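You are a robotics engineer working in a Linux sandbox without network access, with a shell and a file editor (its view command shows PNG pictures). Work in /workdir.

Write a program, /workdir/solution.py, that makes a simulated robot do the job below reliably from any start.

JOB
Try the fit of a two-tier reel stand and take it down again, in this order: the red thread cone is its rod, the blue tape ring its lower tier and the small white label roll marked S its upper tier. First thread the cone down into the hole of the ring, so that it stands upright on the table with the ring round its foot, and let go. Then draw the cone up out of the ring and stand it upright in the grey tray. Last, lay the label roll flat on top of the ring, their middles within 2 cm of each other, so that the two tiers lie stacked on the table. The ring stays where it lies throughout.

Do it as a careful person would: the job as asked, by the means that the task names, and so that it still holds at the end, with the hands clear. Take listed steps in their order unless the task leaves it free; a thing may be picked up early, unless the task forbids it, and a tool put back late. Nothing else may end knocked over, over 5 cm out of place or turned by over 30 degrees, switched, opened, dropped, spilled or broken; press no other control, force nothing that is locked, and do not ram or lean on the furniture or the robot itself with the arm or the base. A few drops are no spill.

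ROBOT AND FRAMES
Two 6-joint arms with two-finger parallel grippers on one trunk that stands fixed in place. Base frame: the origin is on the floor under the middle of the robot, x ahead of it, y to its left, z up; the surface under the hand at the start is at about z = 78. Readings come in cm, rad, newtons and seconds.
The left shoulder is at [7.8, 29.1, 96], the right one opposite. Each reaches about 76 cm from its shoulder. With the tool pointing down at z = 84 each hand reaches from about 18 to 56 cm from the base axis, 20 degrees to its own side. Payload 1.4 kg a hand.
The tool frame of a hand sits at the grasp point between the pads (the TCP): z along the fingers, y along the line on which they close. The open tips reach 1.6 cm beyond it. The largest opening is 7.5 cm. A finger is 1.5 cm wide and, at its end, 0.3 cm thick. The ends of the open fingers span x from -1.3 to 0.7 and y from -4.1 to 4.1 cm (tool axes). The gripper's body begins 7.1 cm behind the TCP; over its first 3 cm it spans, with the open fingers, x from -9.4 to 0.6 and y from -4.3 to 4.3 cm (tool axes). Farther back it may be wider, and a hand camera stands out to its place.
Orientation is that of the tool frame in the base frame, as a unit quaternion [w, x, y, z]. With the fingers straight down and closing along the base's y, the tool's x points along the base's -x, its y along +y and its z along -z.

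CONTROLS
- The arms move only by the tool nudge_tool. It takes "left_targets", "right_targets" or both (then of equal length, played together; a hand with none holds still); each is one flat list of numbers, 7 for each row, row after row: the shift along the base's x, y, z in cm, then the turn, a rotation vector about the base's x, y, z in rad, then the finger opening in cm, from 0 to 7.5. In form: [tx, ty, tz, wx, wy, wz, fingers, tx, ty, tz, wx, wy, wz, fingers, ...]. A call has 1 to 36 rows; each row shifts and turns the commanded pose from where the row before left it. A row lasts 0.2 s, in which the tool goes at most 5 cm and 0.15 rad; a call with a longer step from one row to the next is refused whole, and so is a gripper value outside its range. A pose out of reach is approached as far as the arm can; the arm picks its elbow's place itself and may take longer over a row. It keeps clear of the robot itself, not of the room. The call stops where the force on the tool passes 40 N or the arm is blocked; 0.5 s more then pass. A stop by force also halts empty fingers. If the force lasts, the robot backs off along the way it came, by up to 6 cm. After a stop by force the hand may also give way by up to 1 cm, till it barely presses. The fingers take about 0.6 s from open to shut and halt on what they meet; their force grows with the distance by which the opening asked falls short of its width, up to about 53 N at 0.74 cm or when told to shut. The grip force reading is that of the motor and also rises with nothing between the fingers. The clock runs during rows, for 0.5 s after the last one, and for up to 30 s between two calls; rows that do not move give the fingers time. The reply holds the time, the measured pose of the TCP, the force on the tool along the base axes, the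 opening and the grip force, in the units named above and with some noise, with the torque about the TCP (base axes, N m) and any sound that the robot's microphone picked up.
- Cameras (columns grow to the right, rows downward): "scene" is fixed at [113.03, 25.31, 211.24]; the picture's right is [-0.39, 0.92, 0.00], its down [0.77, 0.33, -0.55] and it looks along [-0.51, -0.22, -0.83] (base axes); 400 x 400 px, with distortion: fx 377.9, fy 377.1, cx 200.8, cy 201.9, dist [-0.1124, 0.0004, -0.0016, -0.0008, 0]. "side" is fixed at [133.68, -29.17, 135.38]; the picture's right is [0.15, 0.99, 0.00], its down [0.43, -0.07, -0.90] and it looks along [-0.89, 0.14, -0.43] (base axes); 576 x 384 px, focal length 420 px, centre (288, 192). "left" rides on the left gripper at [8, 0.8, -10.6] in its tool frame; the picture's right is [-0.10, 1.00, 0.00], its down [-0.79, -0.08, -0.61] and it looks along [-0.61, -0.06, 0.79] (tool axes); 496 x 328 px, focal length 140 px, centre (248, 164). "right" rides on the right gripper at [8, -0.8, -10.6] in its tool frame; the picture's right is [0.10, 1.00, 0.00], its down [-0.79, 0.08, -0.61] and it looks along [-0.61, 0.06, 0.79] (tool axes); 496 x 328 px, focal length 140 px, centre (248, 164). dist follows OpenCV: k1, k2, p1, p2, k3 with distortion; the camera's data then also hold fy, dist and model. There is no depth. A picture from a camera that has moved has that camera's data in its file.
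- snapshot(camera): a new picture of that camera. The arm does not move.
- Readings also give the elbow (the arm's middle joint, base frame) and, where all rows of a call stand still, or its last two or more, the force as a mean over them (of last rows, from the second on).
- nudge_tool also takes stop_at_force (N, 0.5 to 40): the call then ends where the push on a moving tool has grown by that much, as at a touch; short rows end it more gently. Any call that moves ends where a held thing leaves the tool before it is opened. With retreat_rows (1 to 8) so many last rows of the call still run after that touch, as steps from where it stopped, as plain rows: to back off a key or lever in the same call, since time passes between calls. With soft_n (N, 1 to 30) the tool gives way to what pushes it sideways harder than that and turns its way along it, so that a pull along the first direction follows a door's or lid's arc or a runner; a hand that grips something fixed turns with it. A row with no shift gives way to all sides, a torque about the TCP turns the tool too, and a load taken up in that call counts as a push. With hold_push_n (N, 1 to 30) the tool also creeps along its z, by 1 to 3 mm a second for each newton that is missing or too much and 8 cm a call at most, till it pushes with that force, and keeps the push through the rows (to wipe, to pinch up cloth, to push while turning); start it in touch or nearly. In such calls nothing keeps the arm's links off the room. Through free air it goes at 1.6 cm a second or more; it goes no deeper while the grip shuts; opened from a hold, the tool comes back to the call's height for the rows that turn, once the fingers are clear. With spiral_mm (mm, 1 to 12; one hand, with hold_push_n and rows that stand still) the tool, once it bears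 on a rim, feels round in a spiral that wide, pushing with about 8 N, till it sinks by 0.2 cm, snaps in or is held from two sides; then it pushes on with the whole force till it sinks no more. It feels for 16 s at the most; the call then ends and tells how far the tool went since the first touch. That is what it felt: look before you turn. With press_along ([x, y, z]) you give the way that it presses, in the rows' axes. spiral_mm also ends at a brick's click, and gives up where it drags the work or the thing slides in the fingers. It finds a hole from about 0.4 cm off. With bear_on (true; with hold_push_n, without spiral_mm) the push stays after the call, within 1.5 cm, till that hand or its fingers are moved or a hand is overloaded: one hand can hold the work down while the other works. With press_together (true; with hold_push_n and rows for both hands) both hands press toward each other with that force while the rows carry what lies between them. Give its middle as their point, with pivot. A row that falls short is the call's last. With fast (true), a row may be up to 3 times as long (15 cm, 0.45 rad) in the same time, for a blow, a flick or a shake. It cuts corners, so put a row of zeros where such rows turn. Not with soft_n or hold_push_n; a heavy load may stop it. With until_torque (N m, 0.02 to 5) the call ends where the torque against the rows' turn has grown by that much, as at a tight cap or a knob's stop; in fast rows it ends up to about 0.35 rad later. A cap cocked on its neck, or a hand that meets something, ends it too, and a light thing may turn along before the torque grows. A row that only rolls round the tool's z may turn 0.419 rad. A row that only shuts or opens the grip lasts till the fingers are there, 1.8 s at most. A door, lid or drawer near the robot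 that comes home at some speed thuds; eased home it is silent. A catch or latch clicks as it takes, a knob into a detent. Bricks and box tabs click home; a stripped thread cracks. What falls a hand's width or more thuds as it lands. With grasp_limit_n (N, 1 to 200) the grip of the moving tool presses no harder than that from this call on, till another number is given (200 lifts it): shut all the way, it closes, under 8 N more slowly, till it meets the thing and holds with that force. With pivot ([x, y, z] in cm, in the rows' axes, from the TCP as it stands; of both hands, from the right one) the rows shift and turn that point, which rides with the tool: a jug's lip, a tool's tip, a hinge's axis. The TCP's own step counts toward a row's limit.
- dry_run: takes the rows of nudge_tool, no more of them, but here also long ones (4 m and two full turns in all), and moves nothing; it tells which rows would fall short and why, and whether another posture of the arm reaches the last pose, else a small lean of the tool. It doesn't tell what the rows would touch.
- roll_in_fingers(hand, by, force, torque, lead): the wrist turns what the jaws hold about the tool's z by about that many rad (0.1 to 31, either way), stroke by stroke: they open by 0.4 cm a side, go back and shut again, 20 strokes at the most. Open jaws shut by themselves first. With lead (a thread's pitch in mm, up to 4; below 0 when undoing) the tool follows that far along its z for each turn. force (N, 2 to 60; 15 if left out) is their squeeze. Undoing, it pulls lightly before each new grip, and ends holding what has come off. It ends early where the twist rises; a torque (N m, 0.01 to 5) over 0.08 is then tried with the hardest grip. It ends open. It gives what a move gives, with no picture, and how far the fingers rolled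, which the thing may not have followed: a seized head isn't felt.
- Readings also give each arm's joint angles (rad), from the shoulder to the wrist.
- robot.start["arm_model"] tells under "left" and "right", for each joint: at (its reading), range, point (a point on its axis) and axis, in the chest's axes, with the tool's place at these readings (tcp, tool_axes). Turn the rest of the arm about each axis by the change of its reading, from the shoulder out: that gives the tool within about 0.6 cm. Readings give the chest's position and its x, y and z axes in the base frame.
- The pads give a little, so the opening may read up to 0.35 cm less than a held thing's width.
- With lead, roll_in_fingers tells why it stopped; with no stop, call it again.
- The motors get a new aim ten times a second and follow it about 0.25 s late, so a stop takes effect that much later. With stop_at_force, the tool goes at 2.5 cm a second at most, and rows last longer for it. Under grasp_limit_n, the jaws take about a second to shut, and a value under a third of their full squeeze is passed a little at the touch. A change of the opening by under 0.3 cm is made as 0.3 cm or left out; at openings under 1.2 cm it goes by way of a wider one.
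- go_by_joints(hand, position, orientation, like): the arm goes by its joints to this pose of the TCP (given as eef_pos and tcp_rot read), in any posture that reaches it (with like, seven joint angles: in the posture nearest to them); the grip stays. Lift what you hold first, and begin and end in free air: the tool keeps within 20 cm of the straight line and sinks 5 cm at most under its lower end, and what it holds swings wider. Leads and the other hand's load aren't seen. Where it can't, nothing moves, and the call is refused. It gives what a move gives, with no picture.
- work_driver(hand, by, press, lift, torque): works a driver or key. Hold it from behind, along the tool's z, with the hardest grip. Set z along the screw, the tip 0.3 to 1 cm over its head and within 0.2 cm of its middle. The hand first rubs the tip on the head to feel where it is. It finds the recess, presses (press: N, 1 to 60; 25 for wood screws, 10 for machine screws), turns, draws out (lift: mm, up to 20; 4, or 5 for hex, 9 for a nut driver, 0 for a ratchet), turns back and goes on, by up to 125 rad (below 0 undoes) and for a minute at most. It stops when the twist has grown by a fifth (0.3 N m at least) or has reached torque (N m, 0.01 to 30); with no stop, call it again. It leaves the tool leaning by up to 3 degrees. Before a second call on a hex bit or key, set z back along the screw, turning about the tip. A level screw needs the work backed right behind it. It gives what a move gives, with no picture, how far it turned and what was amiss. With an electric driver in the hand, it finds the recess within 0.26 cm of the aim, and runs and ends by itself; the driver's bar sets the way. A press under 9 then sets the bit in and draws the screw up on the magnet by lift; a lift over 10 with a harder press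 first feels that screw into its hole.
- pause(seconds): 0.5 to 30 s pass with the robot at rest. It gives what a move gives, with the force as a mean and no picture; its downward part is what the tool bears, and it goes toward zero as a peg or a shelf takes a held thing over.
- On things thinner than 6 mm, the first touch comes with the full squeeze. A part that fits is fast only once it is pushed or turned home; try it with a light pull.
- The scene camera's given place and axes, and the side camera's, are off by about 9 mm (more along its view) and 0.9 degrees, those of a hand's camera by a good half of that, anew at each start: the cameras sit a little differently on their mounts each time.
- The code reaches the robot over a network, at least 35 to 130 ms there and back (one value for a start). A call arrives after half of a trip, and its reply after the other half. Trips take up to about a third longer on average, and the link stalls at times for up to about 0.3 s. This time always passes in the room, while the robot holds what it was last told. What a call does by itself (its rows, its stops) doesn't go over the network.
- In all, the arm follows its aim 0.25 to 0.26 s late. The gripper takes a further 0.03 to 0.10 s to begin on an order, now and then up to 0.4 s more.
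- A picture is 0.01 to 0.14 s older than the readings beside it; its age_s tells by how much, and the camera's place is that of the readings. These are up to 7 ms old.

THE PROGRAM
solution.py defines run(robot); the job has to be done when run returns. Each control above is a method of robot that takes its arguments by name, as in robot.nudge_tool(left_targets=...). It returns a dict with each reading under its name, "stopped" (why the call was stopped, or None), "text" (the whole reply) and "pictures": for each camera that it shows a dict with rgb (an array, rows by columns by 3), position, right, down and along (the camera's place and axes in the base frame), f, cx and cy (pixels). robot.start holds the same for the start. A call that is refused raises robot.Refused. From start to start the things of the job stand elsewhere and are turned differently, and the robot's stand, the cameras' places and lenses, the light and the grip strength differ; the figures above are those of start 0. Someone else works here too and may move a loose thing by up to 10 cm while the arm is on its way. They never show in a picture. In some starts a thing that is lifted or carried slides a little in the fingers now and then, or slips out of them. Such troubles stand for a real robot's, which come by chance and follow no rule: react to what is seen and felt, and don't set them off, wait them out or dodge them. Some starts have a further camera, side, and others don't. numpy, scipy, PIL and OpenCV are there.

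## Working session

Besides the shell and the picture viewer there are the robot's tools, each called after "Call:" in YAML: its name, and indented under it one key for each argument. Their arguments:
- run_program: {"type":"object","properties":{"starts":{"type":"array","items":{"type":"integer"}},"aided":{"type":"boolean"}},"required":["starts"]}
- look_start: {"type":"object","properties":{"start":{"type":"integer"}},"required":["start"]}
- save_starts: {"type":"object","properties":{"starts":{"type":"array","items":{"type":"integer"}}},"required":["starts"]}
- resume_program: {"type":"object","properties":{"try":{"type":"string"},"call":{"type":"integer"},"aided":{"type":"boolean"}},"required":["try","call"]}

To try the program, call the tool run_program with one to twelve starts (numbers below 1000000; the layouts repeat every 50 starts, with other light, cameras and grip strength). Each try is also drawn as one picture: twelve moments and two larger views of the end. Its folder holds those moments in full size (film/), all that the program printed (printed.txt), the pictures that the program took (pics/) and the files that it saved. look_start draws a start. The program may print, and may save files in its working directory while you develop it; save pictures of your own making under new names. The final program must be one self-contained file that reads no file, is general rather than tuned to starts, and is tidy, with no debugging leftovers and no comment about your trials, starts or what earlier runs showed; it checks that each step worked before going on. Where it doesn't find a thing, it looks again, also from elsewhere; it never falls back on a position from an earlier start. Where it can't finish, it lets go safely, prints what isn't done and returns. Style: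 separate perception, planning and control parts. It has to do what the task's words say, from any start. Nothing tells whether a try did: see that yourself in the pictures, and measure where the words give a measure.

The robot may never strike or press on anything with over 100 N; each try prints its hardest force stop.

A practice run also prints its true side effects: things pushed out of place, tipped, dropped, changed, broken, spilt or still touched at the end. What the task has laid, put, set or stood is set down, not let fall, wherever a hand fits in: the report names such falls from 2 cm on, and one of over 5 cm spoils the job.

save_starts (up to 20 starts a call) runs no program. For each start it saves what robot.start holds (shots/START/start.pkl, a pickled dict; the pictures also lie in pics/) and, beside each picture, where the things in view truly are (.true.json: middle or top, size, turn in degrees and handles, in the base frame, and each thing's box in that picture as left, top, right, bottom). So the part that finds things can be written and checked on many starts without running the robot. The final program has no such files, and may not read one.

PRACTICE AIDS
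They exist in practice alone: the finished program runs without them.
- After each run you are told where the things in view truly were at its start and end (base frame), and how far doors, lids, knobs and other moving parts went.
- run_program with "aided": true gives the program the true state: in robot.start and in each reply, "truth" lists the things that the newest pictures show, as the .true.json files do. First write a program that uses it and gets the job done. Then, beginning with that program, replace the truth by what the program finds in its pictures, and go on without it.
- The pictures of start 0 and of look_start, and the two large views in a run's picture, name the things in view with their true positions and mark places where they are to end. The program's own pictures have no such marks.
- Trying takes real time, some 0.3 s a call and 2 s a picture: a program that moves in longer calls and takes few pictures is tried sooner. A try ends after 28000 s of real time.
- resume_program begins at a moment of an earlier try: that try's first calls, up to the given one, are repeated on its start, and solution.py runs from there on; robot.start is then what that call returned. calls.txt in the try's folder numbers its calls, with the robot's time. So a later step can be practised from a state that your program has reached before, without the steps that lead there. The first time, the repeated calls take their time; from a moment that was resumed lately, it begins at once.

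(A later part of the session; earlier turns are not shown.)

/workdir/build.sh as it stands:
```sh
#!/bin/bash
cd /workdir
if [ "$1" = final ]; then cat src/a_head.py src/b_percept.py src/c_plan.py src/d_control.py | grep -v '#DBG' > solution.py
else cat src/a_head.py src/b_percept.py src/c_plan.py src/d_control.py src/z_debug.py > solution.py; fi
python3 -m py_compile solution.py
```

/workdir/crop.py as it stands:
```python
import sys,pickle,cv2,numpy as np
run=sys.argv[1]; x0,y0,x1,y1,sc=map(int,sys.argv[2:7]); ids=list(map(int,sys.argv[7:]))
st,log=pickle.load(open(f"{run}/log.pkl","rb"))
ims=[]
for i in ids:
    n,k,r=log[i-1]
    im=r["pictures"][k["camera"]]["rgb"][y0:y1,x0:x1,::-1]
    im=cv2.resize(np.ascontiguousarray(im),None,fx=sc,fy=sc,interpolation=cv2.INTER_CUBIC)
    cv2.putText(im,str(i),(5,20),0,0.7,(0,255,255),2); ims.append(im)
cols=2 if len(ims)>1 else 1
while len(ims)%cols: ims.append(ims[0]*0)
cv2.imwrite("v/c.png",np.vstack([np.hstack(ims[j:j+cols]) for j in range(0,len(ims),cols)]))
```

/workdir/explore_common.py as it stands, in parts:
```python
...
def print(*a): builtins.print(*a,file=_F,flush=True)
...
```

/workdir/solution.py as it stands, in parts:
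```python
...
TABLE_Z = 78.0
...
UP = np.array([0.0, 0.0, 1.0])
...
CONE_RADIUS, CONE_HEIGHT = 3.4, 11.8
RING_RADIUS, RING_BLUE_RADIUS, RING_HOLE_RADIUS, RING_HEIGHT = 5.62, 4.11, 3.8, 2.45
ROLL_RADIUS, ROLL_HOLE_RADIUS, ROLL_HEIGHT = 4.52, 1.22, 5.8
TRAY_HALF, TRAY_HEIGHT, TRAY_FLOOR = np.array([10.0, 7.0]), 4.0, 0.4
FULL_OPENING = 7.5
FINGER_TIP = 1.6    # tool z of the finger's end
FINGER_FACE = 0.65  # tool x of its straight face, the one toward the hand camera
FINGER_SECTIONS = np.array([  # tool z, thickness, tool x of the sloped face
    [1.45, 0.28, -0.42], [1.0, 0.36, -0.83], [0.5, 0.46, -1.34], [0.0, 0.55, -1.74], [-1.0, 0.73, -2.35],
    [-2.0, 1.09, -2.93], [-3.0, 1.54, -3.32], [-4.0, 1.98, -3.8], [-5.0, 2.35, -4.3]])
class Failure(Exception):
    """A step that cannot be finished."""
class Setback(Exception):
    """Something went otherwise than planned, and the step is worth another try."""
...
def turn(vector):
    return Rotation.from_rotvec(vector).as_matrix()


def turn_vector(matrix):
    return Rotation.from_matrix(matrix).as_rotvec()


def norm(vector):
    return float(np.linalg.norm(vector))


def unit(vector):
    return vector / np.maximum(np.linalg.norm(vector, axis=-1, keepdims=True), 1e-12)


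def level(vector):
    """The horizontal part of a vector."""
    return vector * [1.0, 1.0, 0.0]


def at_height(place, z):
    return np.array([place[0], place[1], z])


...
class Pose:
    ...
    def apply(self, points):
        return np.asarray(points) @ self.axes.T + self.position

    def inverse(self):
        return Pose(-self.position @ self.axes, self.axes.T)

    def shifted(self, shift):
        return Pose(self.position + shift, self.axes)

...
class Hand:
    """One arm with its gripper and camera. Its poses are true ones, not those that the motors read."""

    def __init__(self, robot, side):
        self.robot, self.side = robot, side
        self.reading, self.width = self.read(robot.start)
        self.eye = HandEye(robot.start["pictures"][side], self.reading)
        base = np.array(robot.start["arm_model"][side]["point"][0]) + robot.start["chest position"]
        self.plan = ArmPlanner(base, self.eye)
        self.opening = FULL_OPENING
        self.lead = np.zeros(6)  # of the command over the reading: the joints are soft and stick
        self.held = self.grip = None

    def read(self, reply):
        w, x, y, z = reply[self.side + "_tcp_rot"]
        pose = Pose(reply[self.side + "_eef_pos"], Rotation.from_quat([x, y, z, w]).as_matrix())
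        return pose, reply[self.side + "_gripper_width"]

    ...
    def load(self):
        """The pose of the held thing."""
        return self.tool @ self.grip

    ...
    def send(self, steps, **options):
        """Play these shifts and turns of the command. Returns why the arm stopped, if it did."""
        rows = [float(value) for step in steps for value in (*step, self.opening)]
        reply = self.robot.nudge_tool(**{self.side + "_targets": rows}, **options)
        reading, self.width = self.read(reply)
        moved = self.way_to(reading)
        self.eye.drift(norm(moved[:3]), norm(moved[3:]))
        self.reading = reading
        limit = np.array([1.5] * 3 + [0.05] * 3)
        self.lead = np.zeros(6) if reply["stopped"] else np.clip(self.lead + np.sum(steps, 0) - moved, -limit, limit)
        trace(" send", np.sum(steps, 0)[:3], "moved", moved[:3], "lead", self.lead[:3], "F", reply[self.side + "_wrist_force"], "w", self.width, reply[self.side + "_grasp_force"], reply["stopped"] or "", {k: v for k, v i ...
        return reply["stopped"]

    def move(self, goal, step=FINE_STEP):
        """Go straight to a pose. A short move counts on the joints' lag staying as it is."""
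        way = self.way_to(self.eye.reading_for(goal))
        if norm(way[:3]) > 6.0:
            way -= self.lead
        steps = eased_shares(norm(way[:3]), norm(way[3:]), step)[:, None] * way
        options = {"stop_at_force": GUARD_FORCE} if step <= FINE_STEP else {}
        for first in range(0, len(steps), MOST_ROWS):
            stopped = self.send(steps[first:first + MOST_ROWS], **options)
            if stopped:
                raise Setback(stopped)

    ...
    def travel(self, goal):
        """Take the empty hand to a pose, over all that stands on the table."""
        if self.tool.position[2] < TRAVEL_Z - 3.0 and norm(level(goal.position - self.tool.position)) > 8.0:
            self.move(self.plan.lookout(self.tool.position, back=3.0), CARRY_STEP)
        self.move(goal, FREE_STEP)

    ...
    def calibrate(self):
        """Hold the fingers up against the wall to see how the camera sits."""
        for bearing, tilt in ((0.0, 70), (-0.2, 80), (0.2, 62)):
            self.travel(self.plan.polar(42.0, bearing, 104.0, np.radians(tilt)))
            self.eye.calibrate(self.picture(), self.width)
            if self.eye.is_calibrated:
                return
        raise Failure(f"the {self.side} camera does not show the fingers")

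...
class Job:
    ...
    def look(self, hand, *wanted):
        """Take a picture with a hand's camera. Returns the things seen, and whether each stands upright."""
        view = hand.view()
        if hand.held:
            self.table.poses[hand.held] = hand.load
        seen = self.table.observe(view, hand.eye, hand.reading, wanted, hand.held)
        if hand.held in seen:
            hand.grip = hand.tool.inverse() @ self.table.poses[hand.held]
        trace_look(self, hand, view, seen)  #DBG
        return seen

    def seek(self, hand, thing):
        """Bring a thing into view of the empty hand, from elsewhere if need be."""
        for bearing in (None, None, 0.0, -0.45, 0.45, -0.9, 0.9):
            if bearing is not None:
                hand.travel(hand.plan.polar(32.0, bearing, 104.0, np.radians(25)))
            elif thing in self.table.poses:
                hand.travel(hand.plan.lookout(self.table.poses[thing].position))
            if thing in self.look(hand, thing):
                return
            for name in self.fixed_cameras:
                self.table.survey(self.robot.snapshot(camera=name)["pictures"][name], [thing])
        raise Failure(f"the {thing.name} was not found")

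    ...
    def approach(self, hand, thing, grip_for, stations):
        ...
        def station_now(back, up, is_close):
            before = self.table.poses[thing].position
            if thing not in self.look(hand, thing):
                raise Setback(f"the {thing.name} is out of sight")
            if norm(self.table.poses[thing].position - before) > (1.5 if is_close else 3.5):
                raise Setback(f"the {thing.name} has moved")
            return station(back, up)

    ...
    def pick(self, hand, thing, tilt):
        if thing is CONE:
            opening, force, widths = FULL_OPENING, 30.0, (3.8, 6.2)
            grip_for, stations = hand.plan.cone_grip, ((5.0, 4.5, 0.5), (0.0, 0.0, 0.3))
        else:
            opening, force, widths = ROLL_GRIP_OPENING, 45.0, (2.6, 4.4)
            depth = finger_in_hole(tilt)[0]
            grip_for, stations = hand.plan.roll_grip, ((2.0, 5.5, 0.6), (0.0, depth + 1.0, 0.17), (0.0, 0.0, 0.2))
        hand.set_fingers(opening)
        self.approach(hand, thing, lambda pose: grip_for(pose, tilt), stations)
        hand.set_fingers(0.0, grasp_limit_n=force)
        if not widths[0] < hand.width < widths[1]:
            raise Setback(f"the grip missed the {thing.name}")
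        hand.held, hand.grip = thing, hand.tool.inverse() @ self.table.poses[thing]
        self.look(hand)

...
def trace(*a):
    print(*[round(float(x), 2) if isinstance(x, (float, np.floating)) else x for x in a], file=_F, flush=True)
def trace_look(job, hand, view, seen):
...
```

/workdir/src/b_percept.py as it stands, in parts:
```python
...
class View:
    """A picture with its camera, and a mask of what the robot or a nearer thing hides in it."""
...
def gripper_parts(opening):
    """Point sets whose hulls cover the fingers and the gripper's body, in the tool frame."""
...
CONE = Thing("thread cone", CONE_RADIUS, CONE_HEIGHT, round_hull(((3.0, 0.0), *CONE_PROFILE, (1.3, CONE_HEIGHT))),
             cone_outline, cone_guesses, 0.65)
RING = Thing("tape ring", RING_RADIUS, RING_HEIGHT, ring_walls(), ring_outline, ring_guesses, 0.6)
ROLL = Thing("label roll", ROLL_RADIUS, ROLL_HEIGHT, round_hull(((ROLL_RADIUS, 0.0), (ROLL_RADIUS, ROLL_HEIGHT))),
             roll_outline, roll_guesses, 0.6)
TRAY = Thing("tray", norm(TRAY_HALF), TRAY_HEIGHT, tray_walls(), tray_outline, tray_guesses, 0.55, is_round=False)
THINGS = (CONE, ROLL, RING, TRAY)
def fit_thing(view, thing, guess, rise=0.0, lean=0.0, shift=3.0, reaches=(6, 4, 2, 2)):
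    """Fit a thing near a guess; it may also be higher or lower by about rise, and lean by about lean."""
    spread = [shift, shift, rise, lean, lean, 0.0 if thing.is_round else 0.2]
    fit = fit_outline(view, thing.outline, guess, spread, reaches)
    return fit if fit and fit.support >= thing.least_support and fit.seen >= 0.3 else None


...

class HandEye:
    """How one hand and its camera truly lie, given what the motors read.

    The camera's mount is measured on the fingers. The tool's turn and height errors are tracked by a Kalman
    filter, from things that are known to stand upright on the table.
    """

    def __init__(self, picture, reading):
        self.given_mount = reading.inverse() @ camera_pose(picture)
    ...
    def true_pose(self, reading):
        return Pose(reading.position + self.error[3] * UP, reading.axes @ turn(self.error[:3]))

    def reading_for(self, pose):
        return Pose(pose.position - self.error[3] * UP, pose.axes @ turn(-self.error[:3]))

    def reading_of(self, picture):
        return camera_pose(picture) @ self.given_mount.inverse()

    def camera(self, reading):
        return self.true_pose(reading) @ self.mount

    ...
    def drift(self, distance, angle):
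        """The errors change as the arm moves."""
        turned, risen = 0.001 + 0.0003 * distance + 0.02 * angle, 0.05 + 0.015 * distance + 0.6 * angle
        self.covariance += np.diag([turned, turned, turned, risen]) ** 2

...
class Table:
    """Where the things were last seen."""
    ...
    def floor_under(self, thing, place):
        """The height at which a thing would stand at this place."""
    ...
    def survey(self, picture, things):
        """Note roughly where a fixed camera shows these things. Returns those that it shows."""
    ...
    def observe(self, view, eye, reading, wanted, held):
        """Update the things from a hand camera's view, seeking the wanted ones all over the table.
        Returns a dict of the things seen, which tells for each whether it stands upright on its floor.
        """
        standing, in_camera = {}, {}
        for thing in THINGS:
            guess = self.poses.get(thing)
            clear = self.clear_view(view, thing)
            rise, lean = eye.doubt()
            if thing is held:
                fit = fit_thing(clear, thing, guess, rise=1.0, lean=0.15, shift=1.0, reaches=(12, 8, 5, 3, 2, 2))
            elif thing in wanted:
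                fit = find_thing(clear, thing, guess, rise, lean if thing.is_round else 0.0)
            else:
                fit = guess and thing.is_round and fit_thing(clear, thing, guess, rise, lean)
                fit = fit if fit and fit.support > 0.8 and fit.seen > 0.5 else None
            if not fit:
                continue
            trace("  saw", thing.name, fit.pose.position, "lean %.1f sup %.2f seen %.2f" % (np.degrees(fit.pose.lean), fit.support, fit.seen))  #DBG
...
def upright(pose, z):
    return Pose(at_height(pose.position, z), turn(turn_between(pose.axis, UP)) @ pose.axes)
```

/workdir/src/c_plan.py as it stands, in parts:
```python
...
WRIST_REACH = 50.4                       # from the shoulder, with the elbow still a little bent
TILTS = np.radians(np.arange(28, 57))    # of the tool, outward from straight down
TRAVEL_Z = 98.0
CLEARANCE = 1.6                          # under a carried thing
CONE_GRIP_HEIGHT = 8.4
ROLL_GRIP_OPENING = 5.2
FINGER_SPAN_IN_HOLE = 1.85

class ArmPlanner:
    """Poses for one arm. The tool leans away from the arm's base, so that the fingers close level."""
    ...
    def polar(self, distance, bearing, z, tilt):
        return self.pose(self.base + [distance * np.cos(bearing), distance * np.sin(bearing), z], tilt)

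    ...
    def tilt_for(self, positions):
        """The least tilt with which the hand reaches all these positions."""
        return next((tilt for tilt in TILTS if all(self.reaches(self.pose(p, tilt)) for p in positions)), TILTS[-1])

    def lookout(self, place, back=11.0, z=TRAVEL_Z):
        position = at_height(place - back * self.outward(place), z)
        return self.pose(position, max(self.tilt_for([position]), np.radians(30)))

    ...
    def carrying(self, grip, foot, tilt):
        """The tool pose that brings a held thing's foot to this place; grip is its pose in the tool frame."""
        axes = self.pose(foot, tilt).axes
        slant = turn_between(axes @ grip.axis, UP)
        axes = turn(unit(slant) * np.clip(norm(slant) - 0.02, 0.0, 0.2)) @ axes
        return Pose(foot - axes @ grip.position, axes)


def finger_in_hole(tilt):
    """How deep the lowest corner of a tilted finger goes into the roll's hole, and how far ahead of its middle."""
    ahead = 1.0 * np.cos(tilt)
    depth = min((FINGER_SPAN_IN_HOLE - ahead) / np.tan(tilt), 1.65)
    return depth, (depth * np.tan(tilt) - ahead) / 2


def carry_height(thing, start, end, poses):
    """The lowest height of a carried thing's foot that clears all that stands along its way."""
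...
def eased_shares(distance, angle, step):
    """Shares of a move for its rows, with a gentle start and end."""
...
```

```bash
cd /workdir && cat > src/d_control.py <<'E'
# ----------------------------------------------------------------------------------------------- control

FREE_STEP, CARRY_STEP, FINE_STEP = 3.5, 1.8, 0.6  # cm in a row
GUARD_FORCE = 28.0
MOST_ROWS = 36
MOST_LAG = 3.2   # of a guided move behind its command, before it counts as blocked
CARRY_LEG = 13.0
ATTEMPTS = 8


class Hand:
    """One arm with its gripper and camera. Its poses are true ones, not those that the motors read."""

    def __init__(self, robot, side):
        self.robot, self.side = robot, side
        self.reading, self.width = self.read(robot.start)
        self.eye = HandEye(robot.start["pictures"][side], self.reading)
        base = np.array(robot.start["arm_model"][side]["point"][0]) + robot.start["chest position"]
        self.plan = ArmPlanner(base, self.eye)
        self.opening = FULL_OPENING
        self.lead = np.zeros(6)  # of the command over the reading: the joints are soft and stick
        self.held = self.grip = None

    def read(self, reply):
        w, x, y, z = reply[self.side + "_tcp_rot"]
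        pose = Pose(reply[self.side + "_eef_pos"], Rotation.from_quat([x, y, z, w]).as_matrix())
        return pose, reply[self.side + "_gripper_width"]

    @property
    def tool(self):
        return self.eye.true_pose(self.reading)

    @property
    def load(self):
        """The pose of the held thing."""
        return self.tool @ self.grip

    def way_to(self, reading):
        return np.append(reading.position - self.reading.position, turn_vector(reading.axes @ self.reading.axes.T))

    def send(self, steps, **options):
        """Play these shifts and turns of the command."""
        rows = [float(value) for step in steps for value in (*step, self.opening)]
        try:
            reply = self.robot.nudge_tool(**{self.side + "_targets": rows}, **options)
        except self.robot.Refused as refusal:
            raise Setback(str(refusal))
        reading, self.width = self.read(reply)
        moved = self.way_to(reading)
        self.eye.drift(norm(moved[:3]), norm(moved[3:]))
        self.reading = reading
        limit = np.array([1.8] * 3 + [0.06] * 3)
        self.lead = np.zeros(6) if reply["stopped"] else np.clip(self.lead + np.sum(steps, 0) - moved, -limit, limit)
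        trace(" send", np.sum(steps, 0)[:3], "moved", moved[:3], "lead", self.lead[:3], "F", reply[self.side + "_wrist_force"], "w", self.width, reply[self.side + "_grasp_force"], reply["stopped"] or "", {k: v for k, v in reply.items() if "sound" in k or "heard" in k} or "", "t", reply["time_s"])  #DBG
        if self.held and self.width < 1.5:
            thing, self.held = self.held, None
            raise Setback(f"the {thing.name} has slipped out of the fingers")
        if reply["stopped"]:
            raise Setback(reply["stopped"])

    def move(self, goal, step=FINE_STEP):
        """Go straight to a pose. A short move counts on the joints' lag staying as it is."""
        way = self.way_to(self.eye.reading_for(goal))
        if norm(way[:3]) > 6.0 and not self.held:
            way -= self.lead
        steps = eased_shares(norm(way[:3]), norm(way[3:]), step)[:, None] * way
        options = {"stop_at_force": GUARD_FORCE} if step <= FINE_STEP else {}
        for first in range(0, len(steps), MOST_ROWS):
            self.send(steps[first:first + MOST_ROWS], **options)

    def guide(self, goal_now, back, stride, gate=0.0, tolerance=np.inf):
        """Feed the hand along a line to a goal in short moves, correcting sideways in each.

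        goal_now gives the goal anew before each move, and back is the line's direction from it. The hand passes
        the gate, a distance before the goal, only when it is within the tolerance of the line.
        """
        lag = 0.0
        for _ in range(30):
            goal = goal_now()
            offset = self.tool.position - goal.position
            to_go = offset @ back
            aside = norm(offset - to_go * back)
            trace("guide to_go", to_go, "aside", aside, "lag", lag)  #DBG
            if to_go < 0.15 or (lag > MOST_LAG and to_go < 0.5):
                return
            if lag > MOST_LAG:
                raise Setback("the hand is blocked")
            target = max(to_go - min(stride, max(0.6, 0.6 * abs(to_go - gate), gate - to_go + 0.6)), 0.0)
            if aside > tolerance and to_go > gate - 0.35:
                target = max(target, min(gate, to_go))
            before = self.tool.position
            self.move(goal.shifted(target * back))
            lag = max(lag + to_go - target - (before - self.tool.position) @ back, 0.0)
        raise Setback("the hand does not come into line")

    def lift(self, height):
        """Go straight up, in short moves while the joints take up their slack."""
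        goal = self.tool.shifted(height * UP)
        self.guide(lambda: goal, -UP, 0.6)

    def travel(self, goal):
        """Take the empty hand to a pose, over all that stands on the table."""
        if self.tool.position[2] < TRAVEL_Z - 3.0 and norm(level(goal.position - self.tool.position)) > 8.0:
            self.move(self.plan.lookout(self.tool.position, back=3.0), CARRY_STEP)
        self.move(goal, FREE_STEP)

    def set_fingers(self, opening, **options):
        self.opening = opening
        self.send(np.zeros((3, 6)), **options)

    def picture(self):
        picture = self.robot.snapshot(camera=self.side)["pictures"][self.side]
        self.reading = self.eye.reading_of(picture)
        return picture

    def view(self):
        view = View(self.picture())
        view.camera = self.eye.camera(self.reading)
        return view.behind([self.tool.apply(part) for part in gripper_parts(self.width)])

    def calibrate(self):
        """Hold the fingers up against the wall to see how the camera sits."""
        for bearing, tilt in ((0.0, 70), (-0.2, 80), (0.2, 62)):
            self.travel(self.plan.polar(42.0, bearing, 104.0, np.radians(tilt)))
            self.eye.calibrate(self.picture(), self.width)
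            if self.eye.is_calibrated:
                return
        raise Failure(f"the {self.side} camera does not show the fingers")

    def park(self):
        self.travel(self.plan.polar(27.0, np.sign(self.plan.base[1]) * 0.5, 103.0, np.radians(20)))


class Job:
    def __init__(self, robot):
        self.robot = robot
        self.left, self.right = Hand(robot, "left"), Hand(robot, "right")
        self.table = Table()
        self.fixed_cameras = [name for name in ("side", "scene") if name in robot.start["pictures"]]
        for name in self.fixed_cameras:
            self.table.survey(robot.start["pictures"][name], THINGS)

    # Looking

    def look(self, hand, *wanted):
        """Take a picture with a hand's camera. Returns the things seen, and whether each stands upright."""
        view = hand.view()
        if hand.held:
            self.table.poses[hand.held] = hand.load
        seen = self.table.observe(view, hand.eye, hand.reading, wanted, hand.held)
        if hand.held in seen:
            hand.grip = hand.tool.inverse() @ self.table.poses[hand.held]
        trace_look(self, hand, view, seen)  #DBG
        return seen

    def seek(self, hand, thing, *others):
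        """Bring a thing into view of the empty hand, from elsewhere if need be. Returns what the hand then sees."""
        for bearing in (None, None, 0.0, -0.45, 0.45, -0.9, 0.9):
            if bearing is not None:
                hand.travel(hand.plan.polar(32.0, bearing, 104.0, np.radians(25)))
            elif thing in self.table.poses:
                hand.travel(hand.plan.lookout(self.table.poses[thing].position))
            seen = self.look(hand, thing, *others)
            if thing in seen:
                return seen
            for name in self.fixed_cameras:
                self.table.survey(self.robot.snapshot(camera=name)["pictures"][name], [thing])
        raise Failure(f"the {thing.name} was not found")

    def watch(self, hand, thing):
        """The pose of a thing that the hand is closing in on."""
        before = self.table.poses[thing].position
        if thing not in self.look(hand, thing):
            raise Setback(f"the {thing.name} is out of sight")
        if norm(self.table.poses[thing].position - before) > 2.5:
            raise Setback(f"the {thing.name} has moved")
        return self.table.poses[thing]

    # Picking up

    def pick(self, hand, thing, tilt):
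        outward = hand.plan.outward(self.table.poses[thing].position)
        if thing is CONE:
            opening, force, widths, grip_for = FULL_OPENING, 30.0, (4.2, 6.4), hand.plan.cone_grip
            back, distance, gate, tolerance = unit(UP - outward), 9.0, 5.5, 0.45
        else:
            opening, force, widths, grip_for = ROLL_GRIP_OPENING, 45.0, (2.8, 4.6), hand.plan.roll_grip
            back, distance, gate, tolerance = self.table.poses[thing].axis, 6.5, finger_in_hole(tilt)[0] + 0.5, 0.2
        hand.set_fingers(opening)
        hand.move(grip_for(self.table.poses[thing], tilt).shifted(distance * back), CARRY_STEP)
        hand.guide(lambda: grip_for(self.watch(hand, thing), tilt), back, 2.5, gate, tolerance)
        hand.set_fingers(0.0, grasp_limit_n=force)
        if not widths[0] < hand.width < widths[1]:
            raise Setback(f"the grip missed the {thing.name}")
        hand.held, hand.grip = thing, hand.tool.inverse() @ self.table.poses[thing]
        self.look(hand)

    # Setting down

    def carry(self, hand, base, tilt):
        """Take the load over the base in short legs, each just clear of what stands along it."""
        thing = hand.held
        for _ in range(20):
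            foot = hand.load.position
            way = level(self.table.poses[base].position - foot)
            end = foot + way / np.ceil(max(norm(way), 1.0) / CARRY_LEG)
            z = carry_height(thing, foot, end, self.table.poses)
            if norm(way) < 1.0:
                return
            if foot[2] < z - 0.3:
                hand.lift(z - foot[2])
            else:
                hand.move(hand.plan.carrying(hand.grip, at_height(end, z), tilt), CARRY_STEP)
            self.look(hand, base)
        raise Setback(f"the hand does not get over the {base.name}")

    def lower(self, hand, base, tilt):
        """Lower the load into or onto the middle of the base."""
        gate, tolerance = {RING: (RING_HEIGHT + 0.5, 0.17) if hand.held is CONE else (0.7, 0.3), TRAY: (3.0, 1.0)}[base]

        def goal_now():
            place = self.watch(hand, base).position
            return hand.plan.carrying(hand.grip, at_height(place, self.table.floor_under(hand.held, place)), tilt)

        hand.guide(goal_now, UP, 1.5, gate, tolerance)

    def let_go(self, hand, thing):
        """Open the fingers and draw them clear of a thing."""
        hand.held = None
        if thing is ROLL:
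            hand.set_fingers(ROLL_GRIP_OPENING)
            hand.lift(2.5)
        else:
            hand.set_fingers(FULL_OPENING)
            hand.move(hand.tool.shifted(-5.0 * hand.tool.axis))
        hand.move(hand.tool.shifted(4.0 * UP - 4.0 * hand.plan.outward(hand.tool.position)), CARRY_STEP)

    def is_placed(self, thing, base, seen):
        offset = self.table.poses[base].inverse().apply(self.table.poses[thing].position)[:2]
        room = TRAY_HALF - CONE_RADIUS if base is TRAY else np.full(2, 0.9)
        trace("placed?", seen[thing], offset)  #DBG
        return seen[thing] and bool(np.all(np.abs(offset) < room))

    def put(self, hand, thing, base):
        """Take a thing and set it down in or on a base, till it is seen to stand there."""
        is_set_down = False
        for _ in range(ATTEMPTS):
            try:
                if not hand.held:
                    if base not in self.table.poses:
                        self.seek(hand, base)
                    seen = self.seek(hand, thing, base)
                    if is_set_down and self.is_placed(thing, base, seen):
                        return
                    is_set_down = False
                    grip_height = CONE_GRIP_HEIGHT if thing is CONE else ROLL_HEIGHT
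                    tilt = hand.plan.tilt_for([at_height(self.table.poses[t].position, TABLE_Z + grip_height + 5.0)
                                               for t in (thing, base)])
                    trace("== put", thing.name, base.name, "tilt", np.degrees(tilt))  #DBG
                    self.pick(hand, thing, tilt)
                self.carry(hand, base, tilt)
                self.lower(hand, base, tilt)
                self.let_go(hand, thing)
                is_set_down = True
            except Setback as setback:
                print("setback:", setback)  #DBG
                trace("!! SETBACK", setback)  #DBG
                if hand.held:
                    hand.lift(1.5)
                    self.look(hand, base)
                else:
                    self.let_go(hand, thing)
        raise Failure(f"the {thing.name} could not be set down at the {base.name}")

    def thread_cone(self):
        self.right.park()
        self.left.calibrate()
        self.put(self.left, CONE, RING)

    def stow_cone(self):
        self.put(self.left, CONE, TRAY)
        self.left.park()

    def stack_roll(self):
        self.right.calibrate()
        self.put(self.right, ROLL, RING)
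        self.right.park()


def run(robot):
    job = Job(robot)
    job.thread_cone()
    job.stow_cone()
    job.stack_roll()
E
python3 - <<'E'
import re
p='/workdir/src/c_plan.py'; s=open(p).read()
s=s.replace("CONE_GRIP_HEIGHT = 8.4","CONE_GRIP_HEIGHT = 7.4").replace("CLEARANCE = 1.6 ","CLEARANCE = 1.2 ").replace("TILTS = np.radians(np.arange(28, 57))","TILTS = np.radians(np.arange(24, 57))")
s=s.replace("""    ahead = 1.0 * np.cos(tilt)
    depth = min((FINGER_SPAN_IN_HOLE - ahead) / np.tan(tilt), 1.65)
    return depth, (depth * np.tan(tilt) - ahead) / 2
""","""    depths = np.arange(0.6, 1.9, 0.05)
    z, _, slope_x = FINGER_SECTIONS.T
    rise, out = np.array([[np.sin(tilt), np.cos(tilt)], [np.cos(tilt), -np.sin(tilt)]]) @ [FINGER_FACE - slope_x, FINGER_TIP - z]
    behind, ahead = depths * np.tan(tilt), np.maximum.accumulate(np.interp(depths, rise, out))
    last = np.flatnonzero(behind + ahead < FINGER_SPAN_IN_HOLE)[-1]
    return depths[last], (behind[last] - ahead[last]) / 2
""")
open(p,'w').write(s)
p='/workdir/src/b_percept.py'; s=open(p).read()
s=s.replace("fit = fit_thing(clear, thing, guess, rise=1.0, lean=0.15, shift=1.0, reaches=(12, 8, 5, 3, 2, 2))","fit = fit_held(clear, thing, guess, eye.true_pose(reading))")
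s=s.replace("""class HandEye:""",'''def fit_held(view, thing, guess, tool):
    """Fit a held thing, which may have slid down or swung between the fingers."""
    def fit_from(slide, swing):
        moved = tool @ Pose(np.zeros(3), turn([0.0, swing, 0.0])) @ tool.inverse() @ guess.shifted(-slide * guess.axis)
        return fit_thing(view, thing, moved, rise=0.4, lean=0.06, shift=0.5, reaches=(8, 5, 3, 2, 2))

    fit = fit_from(0.0, 0.0)
    if fit and fit.support > 0.85:
        return fit
    fits = [fit_from(slide, swing) for slide in (0.0, 1.0, 2.0, 3.2) for swing in (0.0, -0.2, 0.2, -0.4, 0.4)]
    return max(filter(None, fits), key=lambda fit: fit.support, default=None)


class HandEye:''')
s=s.replace("fit.seen >= 0.3 else","fit.seen >= 0.25 else")
open(p,'w').write(s)
E
./build.sh; python3 - <<'E'
import sys; sys.path.insert(0,'/workdir')
import os; os.chdir('/tmp')
from solution import *
for t in (15,20,24,28,35,42,50,56): print(t,finger_in_hole(np.radians(t)))
E
```

```text
15 (np.float64(1.3000000000000007), np.float64(-0.562609011043366))
20 (np.float64(1.3500000000000005), np.float64(-0.4140637442490175))
24 (np.float64(1.4000000000000008), np.float64(-0.2917317069144788))
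28 (np.float64(1.4000000000000008), np.float64(-0.16811023275405984))
35 (np.float64(1.3500000000000005), np.float64(0.037643589301825486))
42 (np.float64(1.2500000000000004), np.float64(0.2141121361939914))
50 (np.float64(1.0500000000000003), np.float64(0.3392325981635852))
56 (np.float64(0.9000000000000002), np.float64(0.430162050415512))
```

```bash
cd /workdir && sed -i 's/FINGER_SPAN_IN_HOLE = 1.85/FINGER_SPAN_IN_HOLE = 2.0/' src/c_plan.py && ./build.sh && cat > summ.py <<'E'
import sys,glob,pickle,re,numpy as np
def summ(d):
    st,log=pickle.load(open(d+'/log.pkl','rb'))
    txt=open(d+'/out.txt').read().splitlines()
    ev=[l for l in txt if l.startswith(('!!','==','placed','Traceback','<run','mount')) or 'stopped in' in l]
    T={}; ring=[]
    for t in st.get('truth',[]): T[t['name']]=t
    for n,k,r in log:
        for t in r.get('truth',[]):
            T[t['name']]=t
            if t['name']=='masking tape': ring.append(t['centre'][:2])
    out=[]
    for l in ev:
        if l.startswith('=='): out.append('T'+l.split()[-1].split('.')[0])
        elif l.startswith('mount'): out.append('m'+l.split()[-1])
        elif l.startswith('placed'): out.append('P'+re.sub(r'\s+',' ',l[7:]).replace('True','+').replace('False','-').replace(' ',''))
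        elif l.startswith('!!'): out.append('!'+l[11:70])
        elif 'stopped in' in l: pass
        else: out.append(l[:100])
    s=''
    if ring:
        ring=np.array(ring); s+=' ringmove %.1f'%np.linalg.norm(ring-ring[0],axis=1).max()
        if 'label roll' in T: s+=' roll-ring %.1f z%.1f t%s'%(np.linalg.norm(np.array(T['label roll']['centre'][:2])-ring[-1]),T['label roll']['centre'][2],T['label roll']['tilt'])
    print(d.split('/')[-1],len(log),s,' '.join(out))
for a in sys.argv[1:]:
    for d in sorted(glob.glob(f'runs/{a}_*'),key=lambda x:int(x.split('start')[1])): summ(d)
E
```

```text
(no output)
```

Call:
run_program:
  starts: [0,4,5,7,20,21]
  aided: true

```text
start 0: the program ran to its end; ended at 159 s after 170 calls; force stops 0; side effects: none; picture: runs/009_start0/film.png
truly, at the start (base frame, cm): thread cone middle [36.8, 19.2, 83.9], turned 40.0 degrees; olive table leaf top [41.5, -8.0, 78.0], turned -90.0 degrees; label tray top [51.5, 35.5, 78.4], turned 87.0 degrees; label roll middle [48.6, -39.3, 80.9], turned -61.0 degrees; masking tape middle [40.5, 2.6, 79.2], turned -90.0 degrees; sorting tray middle [51.5, 35.5, 80.0], turned 87.0 degrees; shirt back panel middle [69.0, -14.1, 78.3], its own corners [[59.4, 14.8, 78.3], [60.0, -42.5, 78.2], [63.8, -40.6, 78.4], [71.1, 2.0, 78.5]], 57% lying open
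truly, at the end (base frame, cm): thread cone middle [51.5, 35.5, 84.3], turned 67.0 degrees; olive table leaf top [41.5, -8.0, 78.0], turned -90.0 degrees; label tray top [51.5, 35.5, 78.4], turned 87.0 degrees; label roll middle [41.0, 2.3, 83.4], turned -1.0 degrees; masking tape middle [40.5, 2.6, 79.2], turned -90.0 degrees; sorting tray middle [51.5, 35.5, 80.0], turned 87.0 degrees
truly, parts that move: iron heat dial turns from 0 (shut) to 240 (open) degrees: 180 at the start, 180 to 180 on the way, 180 at the end

start 4: the program ran to its end; ended at 164 s after 187 calls; force stops 0; side effects: none; picture: runs/009_start4/film.png
truly, at the start (base frame, cm): thread cone middle [53.4, 11.2, 83.9], turned 168.0 degrees; olive table leaf top [51.5, -8.0, 78.0], turned -90.0 degrees; label tray top [59.1, 30.8, 78.4], turned -24.0 degrees; label roll middle [58.9, -28.3, 80.9], turned -136.0 degrees; masking tape middle [54.5, -4.0, 79.2], turned -90.0 degrees; sorting tray middle [59.1, 30.8, 80.0], turned -24.0 degrees
truly, at the end (base frame, cm): thread cone middle [58.0, 30.5, 84.3], turned -160.0 degrees; olive table leaf top [51.5, -8.0, 78.0], turned -90.0 degrees; label tray top [59.1, 30.8, 78.4], turned -24.0 degrees; label roll middle [54.0, -3.9, 83.4], turned -110.0 degrees; masking tape middle [54.2, -3.9, 79.2], turned -91.0 degrees; sorting tray middle [59.1, 30.8, 80.0], turned -24.0 degrees

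start 5: the program ran to its end; ended at 138 s after 164 calls; force stops 0; side effects: roll s is still touched; picture: runs/009_start5/film.png
truly, at the start (base frame, cm): thread cone middle [46.3, 8.0, 83.9], turned -89.0 degrees; olive table leaf top [51.5, -8.0, 78.0], turned -90.0 degrees; label tray top [57.7, 26.3, 78.4], turned 89.0 degrees; label roll middle [52.7, -20.3, 80.9], turned 164.0 degrees; masking tape middle [61.1, 6.2, 79.2], turned -90.0 degrees; sorting tray middle [57.7, 26.3, 80.0], turned 89.0 degrees
truly, at the end (base frame, cm): thread cone middle [58.0, 26.4, 84.3], turned -63.0 degrees; olive table leaf top [51.5, -8.0, 78.0], turned -90.0 degrees; label tray top [57.7, 26.3, 78.4], turned 89.0 degrees; label roll middle [53.4, -20.2, 80.9], turned 164.0 degrees; masking tape middle [61.1, 6.2, 79.2], turned -90.0 degrees; shirt back panel middle [79.0, -14.1, 78.3], its own corners [[69.4, 14.8, 78.3], [70.0, -42.5, 78.2], [73.8, -40.6, 78.4], [81.1, 2.0, 78.5]], 57% lying open; shirt back panel middle [87.3, -13.2, 78.2], its own corners [[68.4, 14.3, 78.2], [69.8, -41.2, 78.2], [104.6, -38.8, 78.2], [97.6, 6.3, 78.3]], 100% lying open; shirt back panel middle [87.9, -13.9, 78.1], its own corners [[69.2, 15.6, 78.1], [70.1, -44.2, 78.0], [105.4, -41.1, 78.0], [103.1, 14.2, 78.1]], 100% lying open; shirt back panel middle [87.6, -12.3, 78.0], its own corners [[67.9, 16.2, 78.0], [70.4, -42.3, 78.0], [105.4, -38.6, 78.0], [102.6, 16.3, 78.0]], 100% lying open; sorting tray middle [57.7, 26.3, 80.0], turned 89.0 degrees
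setback: the hand is blocked
<run_path>.Setback: the hand is blocked

start 7: the program ran to its end; ended at 225 s after 216 calls; force stops 0; side effects: none; picture: runs/009_start7/film.png
truly, at the start (base frame, cm): thread cone middle [46.1, -2.1, 83.9], turned 12.0 degrees; olive table leaf top [51.5, -13.0, 78.0], turned -90.0 degrees; label tray top [48.4, 21.0, 78.4], turned -20.0 degrees; label roll middle [45.3, -29.3, 80.9], turned -81.0 degrees; masking tape middle [60.3, -7.3, 79.2], turned -90.0 degrees; sorting tray middle [48.4, 21.0, 80.0], turned -20.0 degrees
truly, at the end (base frame, cm): thread cone middle [51.3, 20.8, 84.3], turned 29.0 degrees; olive table leaf top [51.5, -13.0, 78.0], turned -90.0 degrees; label tray top [48.4, 21.0, 78.4], turned -20.0 degrees; label roll middle [60.2, -7.1, 83.4], turned -62.0 degrees; masking tape middle [60.1, -7.2, 79.2], turned -90.0 degrees; sorting tray middle [48.4, 21.0, 80.0], turned -20.0 degrees
setback: the hand is blocked
setback: the label roll has slipped out of the fingers

start 20: the program ran to its end; ended at 202 s after 210 calls; force stops 1, the hardest at 40 N; side effects: none; picture: runs/009_start20/film.png
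truly, at the start (base frame, cm): thread cone middle [33.2, 12.2, 83.9], turned -78.0 degrees; olive table leaf top [41.5, -13.0, 78.0], turned -90.0 degrees; label tray top [50.0, 17.0, 78.4], turned -90.0 degrees; label roll middle [47.2, -39.2, 80.9], turned 94.0 degrees; masking tape middle [42.5, -16.4, 79.2], turned -90.0 degrees; sorting tray middle [50.0, 17.0, 80.0], turned -90.0 degrees; shirt back panel middle [69.0, -19.1, 78.3], its own corners [[59.4, 9.8, 78.3], [60.0, -47.5, 78.2], [63.8, -45.6, 78.4], [71.1, -3.0, 78.5]], 57% lying open
truly, at the end (base frame, cm): thread cone middle [49.5, 17.1, 84.3], turned -61.0 degrees; olive table leaf top [41.5, -13.0, 78.0], turned -90.0 degrees; label tray top [50.0, 17.0, 78.4], turned -90.0 degrees; label roll middle [42.5, -16.3, 83.4], turned 127.0 degrees; masking tape middle [42.4, -16.4, 79.2], turned -90.0 degrees; sorting tray middle [50.0, 17.0, 80.0], turned -90.0 degrees
setback: stopped in row 1 (left hand): the force on the tool passed its limit at 40 N (the readings are from after the stop); the commanded pose is now the measured one

start 21: the program ran to its end; ended at 164 s after 179 calls; force stops 0; side effects: none; picture: runs/009_start21/film.png
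truly, at the start (base frame, cm): thread cone middle [35.7, 19.6, 83.9], turned 30.0 degrees; olive table leaf top [41.5, -3.0, 78.0], turned -90.0 degrees; label tray top [50.0, 27.0, 78.4], turned -90.0 degrees; label roll middle [45.5, -8.4, 80.9], turned -129.0 degrees; masking tape middle [33.6, 5.3, 79.2], turned -90.0 degrees; sorting tray middle [50.0, 27.0, 80.0], turned -90.0 degrees
truly, at the end (base frame, cm): thread cone middle [50.0, 27.1, 84.3], turned 46.0 degrees; olive table leaf top [41.5, -3.0, 78.0], turned -90.0 degrees; label tray top [50.0, 27.0, 78.4], turned -90.0 degrees; label roll middle [33.6, 5.3, 83.4], turned -105.0 degrees; masking tape middle [33.6, 5.3, 79.2], turned -90.0 degrees; sorting tray middle [50.0, 27.0, 80.0], turned -90.0 degrees
```

```bash
cd /workdir && python3 summ.py 009 && cat > sh.py <<'E'
import sys,re
d=sys.argv[1]; pat=sys.argv[2]; a,b=int(sys.argv[3]),int(sys.argv[4]); nth=int(sys.argv[5]) if len(sys.argv)>5 else 0
L=[l for l in open(f'runs/{d}/out.txt').read().splitlines() if not l.startswith(('  saw','   level','survey')) or len(sys.argv)>6]
i=[k for k,l in enumerate(L) if pat in l][nth]
for l in L[max(0,i-a):i+b]:
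    l=re.sub(r' +',' ',l).replace('[ ','[').replace(' ]',']'); l=re.sub(r' err \[.*?\] \S+','',l); l=re.sub(r' t [\d.]+$','',l)
    print(l[:200])
E
python3 sh.py 009_start5 SETBACK 36 14
```

```text
009_start0 170  ringmove 0.0 roll-ring 0.6 z83.4 t0 m0.97 T24 P+[0.21-0.26] T24 P+[0.09-0.29] m0.96 T24 P+[0.48-0.3]
009_start4 187  ringmove 0.3 roll-ring 0.2 z83.4 t0 m0.93 T32 P+[-0.290.09] T31 P+[0.810.63] m0.98 T24 P+[-0.26-0.06]
009_start5 164  ringmove 0.0 roll-ring 27.5 z80.9 t0 m0.97 T34 P+[0.28-0.32] T34 P+[0.07-0.15] m0.96 T47 !the hand is blocked Traceback (most recent call last): <run_path>.Setback: the hand is blocked Traceback (most recent call last): <run_path>.Setback: the hand is blocked
009_start7 216  ringmove 0.2 roll-ring 0.1 z83.4 t0 m0.97 T50 P+[-0.10.11] T49 !the hand is blocked P+[-2.76-0.92] m0.98 T30 !the label roll has slipped out of the fingers T29 P+[0.050.01]
009_start20 210  ringmove 0.1 roll-ring 0.1 z83.4 t0 m0.92 T31 P+[-0.13-0.17] T33 !stopped in row 1 (left hand): the force on the tool passed  T24 P+[-0.290.45] m0.94 T24 P+[0.030.04]
009_start21 179  ringmove 0.0 roll-ring 0.0 z83.4 t0 m0.97 T24 P+[0.05-0.08] T24 P+[-0.170.05] m0.96 T24 P+[-0.03-0.08]
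 send [10.9 5.28 -7.17] moved [11.04 5.18 -6.63] lead [0.03 0.17 -0.55] F [-2.2, -0.8, 1.0] w 5.19 0.0
LOOK 136 right tcp [51.71 -17.7 90.8] cone* [56.64 27.16 78.62] ax[4.8 15.1] T[58.0, 26.4] z78.4 t0 | roll [52.67 -19.92 78.] T[52.7, -20.3] z78.0 t0 | ring [60.27 6.73 78.] T[61.1, 6.2] z78.0 t0
guide to_go 6.69 aside 0.34 lag 0.0
 send [0.04 0.34 -2.5] moved [0.15 0.41 -2.52] lead [-0.09 0.1 -0.52] F [-0.1, -0.8, 3.1] w 5.19 0.0
LOOK 138 right tcp [51.85 -17.27 88.25] cone* [56.44 26.81 78.68] ax[4.7 14.2] T[58.0, 26.4] z78.4 t0 | roll [52.63 -19.9 78.] T[52.7, -20.3] z78.0 t0 | ring [60.26 6.82 78.] T[61.1, 6.2] z78.0 t0
guide to_go 4.14 aside 0.16 lag 0.0
 send [-0.15 -0.07 -1.43] moved [-0.12 0.01 -1.41] lead [-0.11 0.02 -0.54] F [0.4, 0.3, 2.3] w 5.19 0.1
LOOK 140 right tcp [51.75 -17.22 86.84] cone* [56.43 26.69 78.69] ax[4.1 12.9] T[58.0, 26.4] z78.4 t0 | roll [52.62 -19.9 78.] T[52.7, -20.3] z78.0 t0 | ring [60.3 6.89 78.] T[61.1, 6.2] z78.0 t0
guide to_go 2.73 aside 0.13 lag 0.02
 send [-0.05 -0.12 -0.6] moved [-0.11 -0.13 -0.56] lead [-0.06 0.03 -0.58] F [0.6, -0.5, 3.0] w 5.19 0.0
LOOK 142 right tcp [51.64 -17.34 86.27] cone* [56.48 26.71 78.65] ax[3.8 11.8] T[58.0, 26.4] z78.4 t0 | roll [52.61 -19.95 78.] T[52.7, -20.3] z78.0 t0 | ring [60.3 6.82 78.] T[61.1, 6.2] z78.0 t0
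guide to_go 2.16 aside 0.07 lag 0.06
 send [0.05 -0.05 -0.6] moved [0.05 -0.01 -0.63] lead [-0.06 -0.01 -0.55] F [0.1, 0.3, 1.7] w 5.19 0.0
LOOK 144 right tcp [51.7 -17.34 85.62] cone* [56.58 26.86 78.67] ax[3.5 10.8] T[58.0, 26.4] z78.4 t0 | roll [52.62 -19.97 78.] T[52.7, -20.3] z78.0 t0 | ring [60.35 6.82 78.] T[61.1, 6.2] z78.0 t0
guide to_go 1.51 aside 0.08 lag 0.03
 send [-0.01 -0.08 -0.84] moved [-0.15 -0.2 -0.87] lead [0.08 0.12 -0.53] F [1.0, 1.3, 0.9] w 5.19 0.1
LOOK 146 right tcp [51.56 -17.5 84.72] cone* [56.69 26.89 78.71] ax[3.2 10.3] T[58.0, 26.4] z78.4 t0 | roll [52.62 -20.04 78.] T[52.7, -20.3] z78.0 t0 | ring [60.46 6.83 78.] T[61.1, 6.2] z78.0 t0
guide to_go 0.61 aside 0.14 lag 0.0
 send [0.14 0.02 -0.61] moved [0.38 0.01 -0.01] lead [-0.16 0.13 -1.12] F [-2.4, -0.2, 4.0] w 5.19 0.0
LOOK 148 right tcp [51.95 -17.49 84.68] cone* [56.8 26.89 78.71] ax[3.3 9.9] T[58.0, 26.4] z78.4 t0 | roll [52.72 -20.11 78.] T[52.9, -20.3] z78.0 t0 | ring [60.47 6.66 78.] T[61.1, 6.2] z78.0 t0
guide to_go 0.56 aside 0.16 lag 0.6
 send [-0.15 -0.05 -0.56] moved [0.16 0.06 0.03] lead [-0.47 0.02 -1.72] F [-1.7, 0.8, 5.5] w 5.19 0.1
LOOK 150 right tcp [52.1 -17.43 84.71] cone* [56.75 26.92 78.73] ax[3.3 9.5] T[58.0, 26.4] z78.4 t0 | roll [52.82 -20.07 78.] T[53.0, -20.3] z78.0 t0 | ring [60.45 6.7 78.] T[61.1, 6.2] z78.0 t0
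guide to_go 0.59 aside 0.21 lag 1.2
 send [-0.19 -0.08 -0.59] moved [0.11 0.01 -0.03] lead [-0.77 -0.07 -1.8] F [-3.3, -1.0, 7.2] w 5.19 0.1
LOOK 152 right tcp [52.2 -17.41 84.69] cone* [56.67 26.71 78.65] ax[3.4 9.8] T[58.0, 26.4] z78.4 t0 | roll [52.81 -20.04 78.] T[53.1, -20.3] z78.0 t0 | ring [60.39 6.62 78.] T[61.1, 6.2] z78.0 t0
guide to_go 0.58 aside 0.31 lag 1.76
 send [-0.3 -0.07 -0.58] moved [0.15 0.01 0.03] lead [-1.23 -0.14 -1.8] F [-7.5, -1.6, 7.2] w 5.19 0.1
LOOK 154 right tcp [52.34 -17.36 84.71] cone* [56.62 26.84 78.72] ax[3.5 10.1] T[58.0, 26.4] z78.4 t0 | roll [52.99 -20.02 78.] T[53.3, -20.2] z78.0 t0 | ring [60.37 6.68 78.] T[61.1, 6.2] z78.0 t0
guide to_go 0.6 aside 0.29 lag 2.36
 send [-0.27 -0.09 -0.6] moved [0.13 0.01 0.] lead [-1.63 -0.24 -1.8] F [-6.5, -0.5, 8.9] w 5.19 0.1
LOOK 156 right tcp [52.49 -17.31 84.72] cone* [56.56 26.73 78.71] ax[3.6 10.4] T[58.0, 26.4] z78.4 t0 | roll [53.11 -19.99 78.] T[53.4, -20.2] z78.0 t0 | ring [60.34 6.68 78.] T[61.1, 6.2] z78.0 t0
guide to_go 0.6 aside 0.32 lag 2.96
 send [-0.3 -0.11 -0.6] moved [-0.01 -0.03 -0.03] lead [-1.8 -0.33 -1.8] F [-9.4, -1.4, 9.8] w 5.19 0.1
LOOK 158 right tcp [52.5 -17.33 84.7] cone* [56.49 26.65 78.71] ax[3.7 10.5] T[58.0, 26.4] z78.4 t0 | roll [53.05 -20. 78.] T[53.4, -20.2] z78.0 t0 | ring [60.32 6.67 78.] T[61.1, 6.2] z78.0 t0
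guide to_go 0.59 aside 0.38 lag 3.54
!! SETBACK the hand is blocked
 send [0. 0. 0.] moved [-0.02 -0.01 0.03] lead [-1.78 -0.32 -1.8] F [-9.2, -0.7, 10.4] w 5.19 0.0
guide to_go 2.5 aside 0.0 lag 0.0
 send [0. 0. 0.6] moved [-0.01 -0.03 0.06] lead [-1.77 -0.29 -1.26] F [-5.7, -1.0, 8.0] w 5.19 0.0
guide to_go 2.44 aside 0.03 lag 0.54
 send [0.01 0.03 0.6] moved [-0.42 -0.16 -0.35] lead [-1.34 -0.1 -0.31] F [2.1, 1.0, 2.5] w 5.19 0.2
guide to_go 2.79 aside 0.47 lag 1.49
 send [0.43 0.19 0.6] moved [0.03 0.04 0.03] lead [-0.94 0.05 0.26] F [0.5, 0.6, 3.0] w 5.19 0.0
guide to_go 2.76 aside 0.43 lag 2.06
 send [0.4 0.15 0.6] moved [0.02 0.03 0.04] lead [-0.56 0.17 0.82] F [-1.3, 0.6, 0.7] w 5.19 0.5
guide to_go 2.72 aside 0.4 lag 2.62
 send [0.38 0.12 0.6] moved [0. 0.06 -0.01] lead [-0.18 0.23 1.43] F [-0.9, -0.3, 1.0] w 5.19 0.1
guide to_go 2.73 aside 0.38 lag 3.23
Traceback (most recent call last):
```

```bash
cd /workdir && python3 crop.py runs/009_start5 170 90 310 180 5 142 144 146 148 152 158
```

```text
(no output)
```

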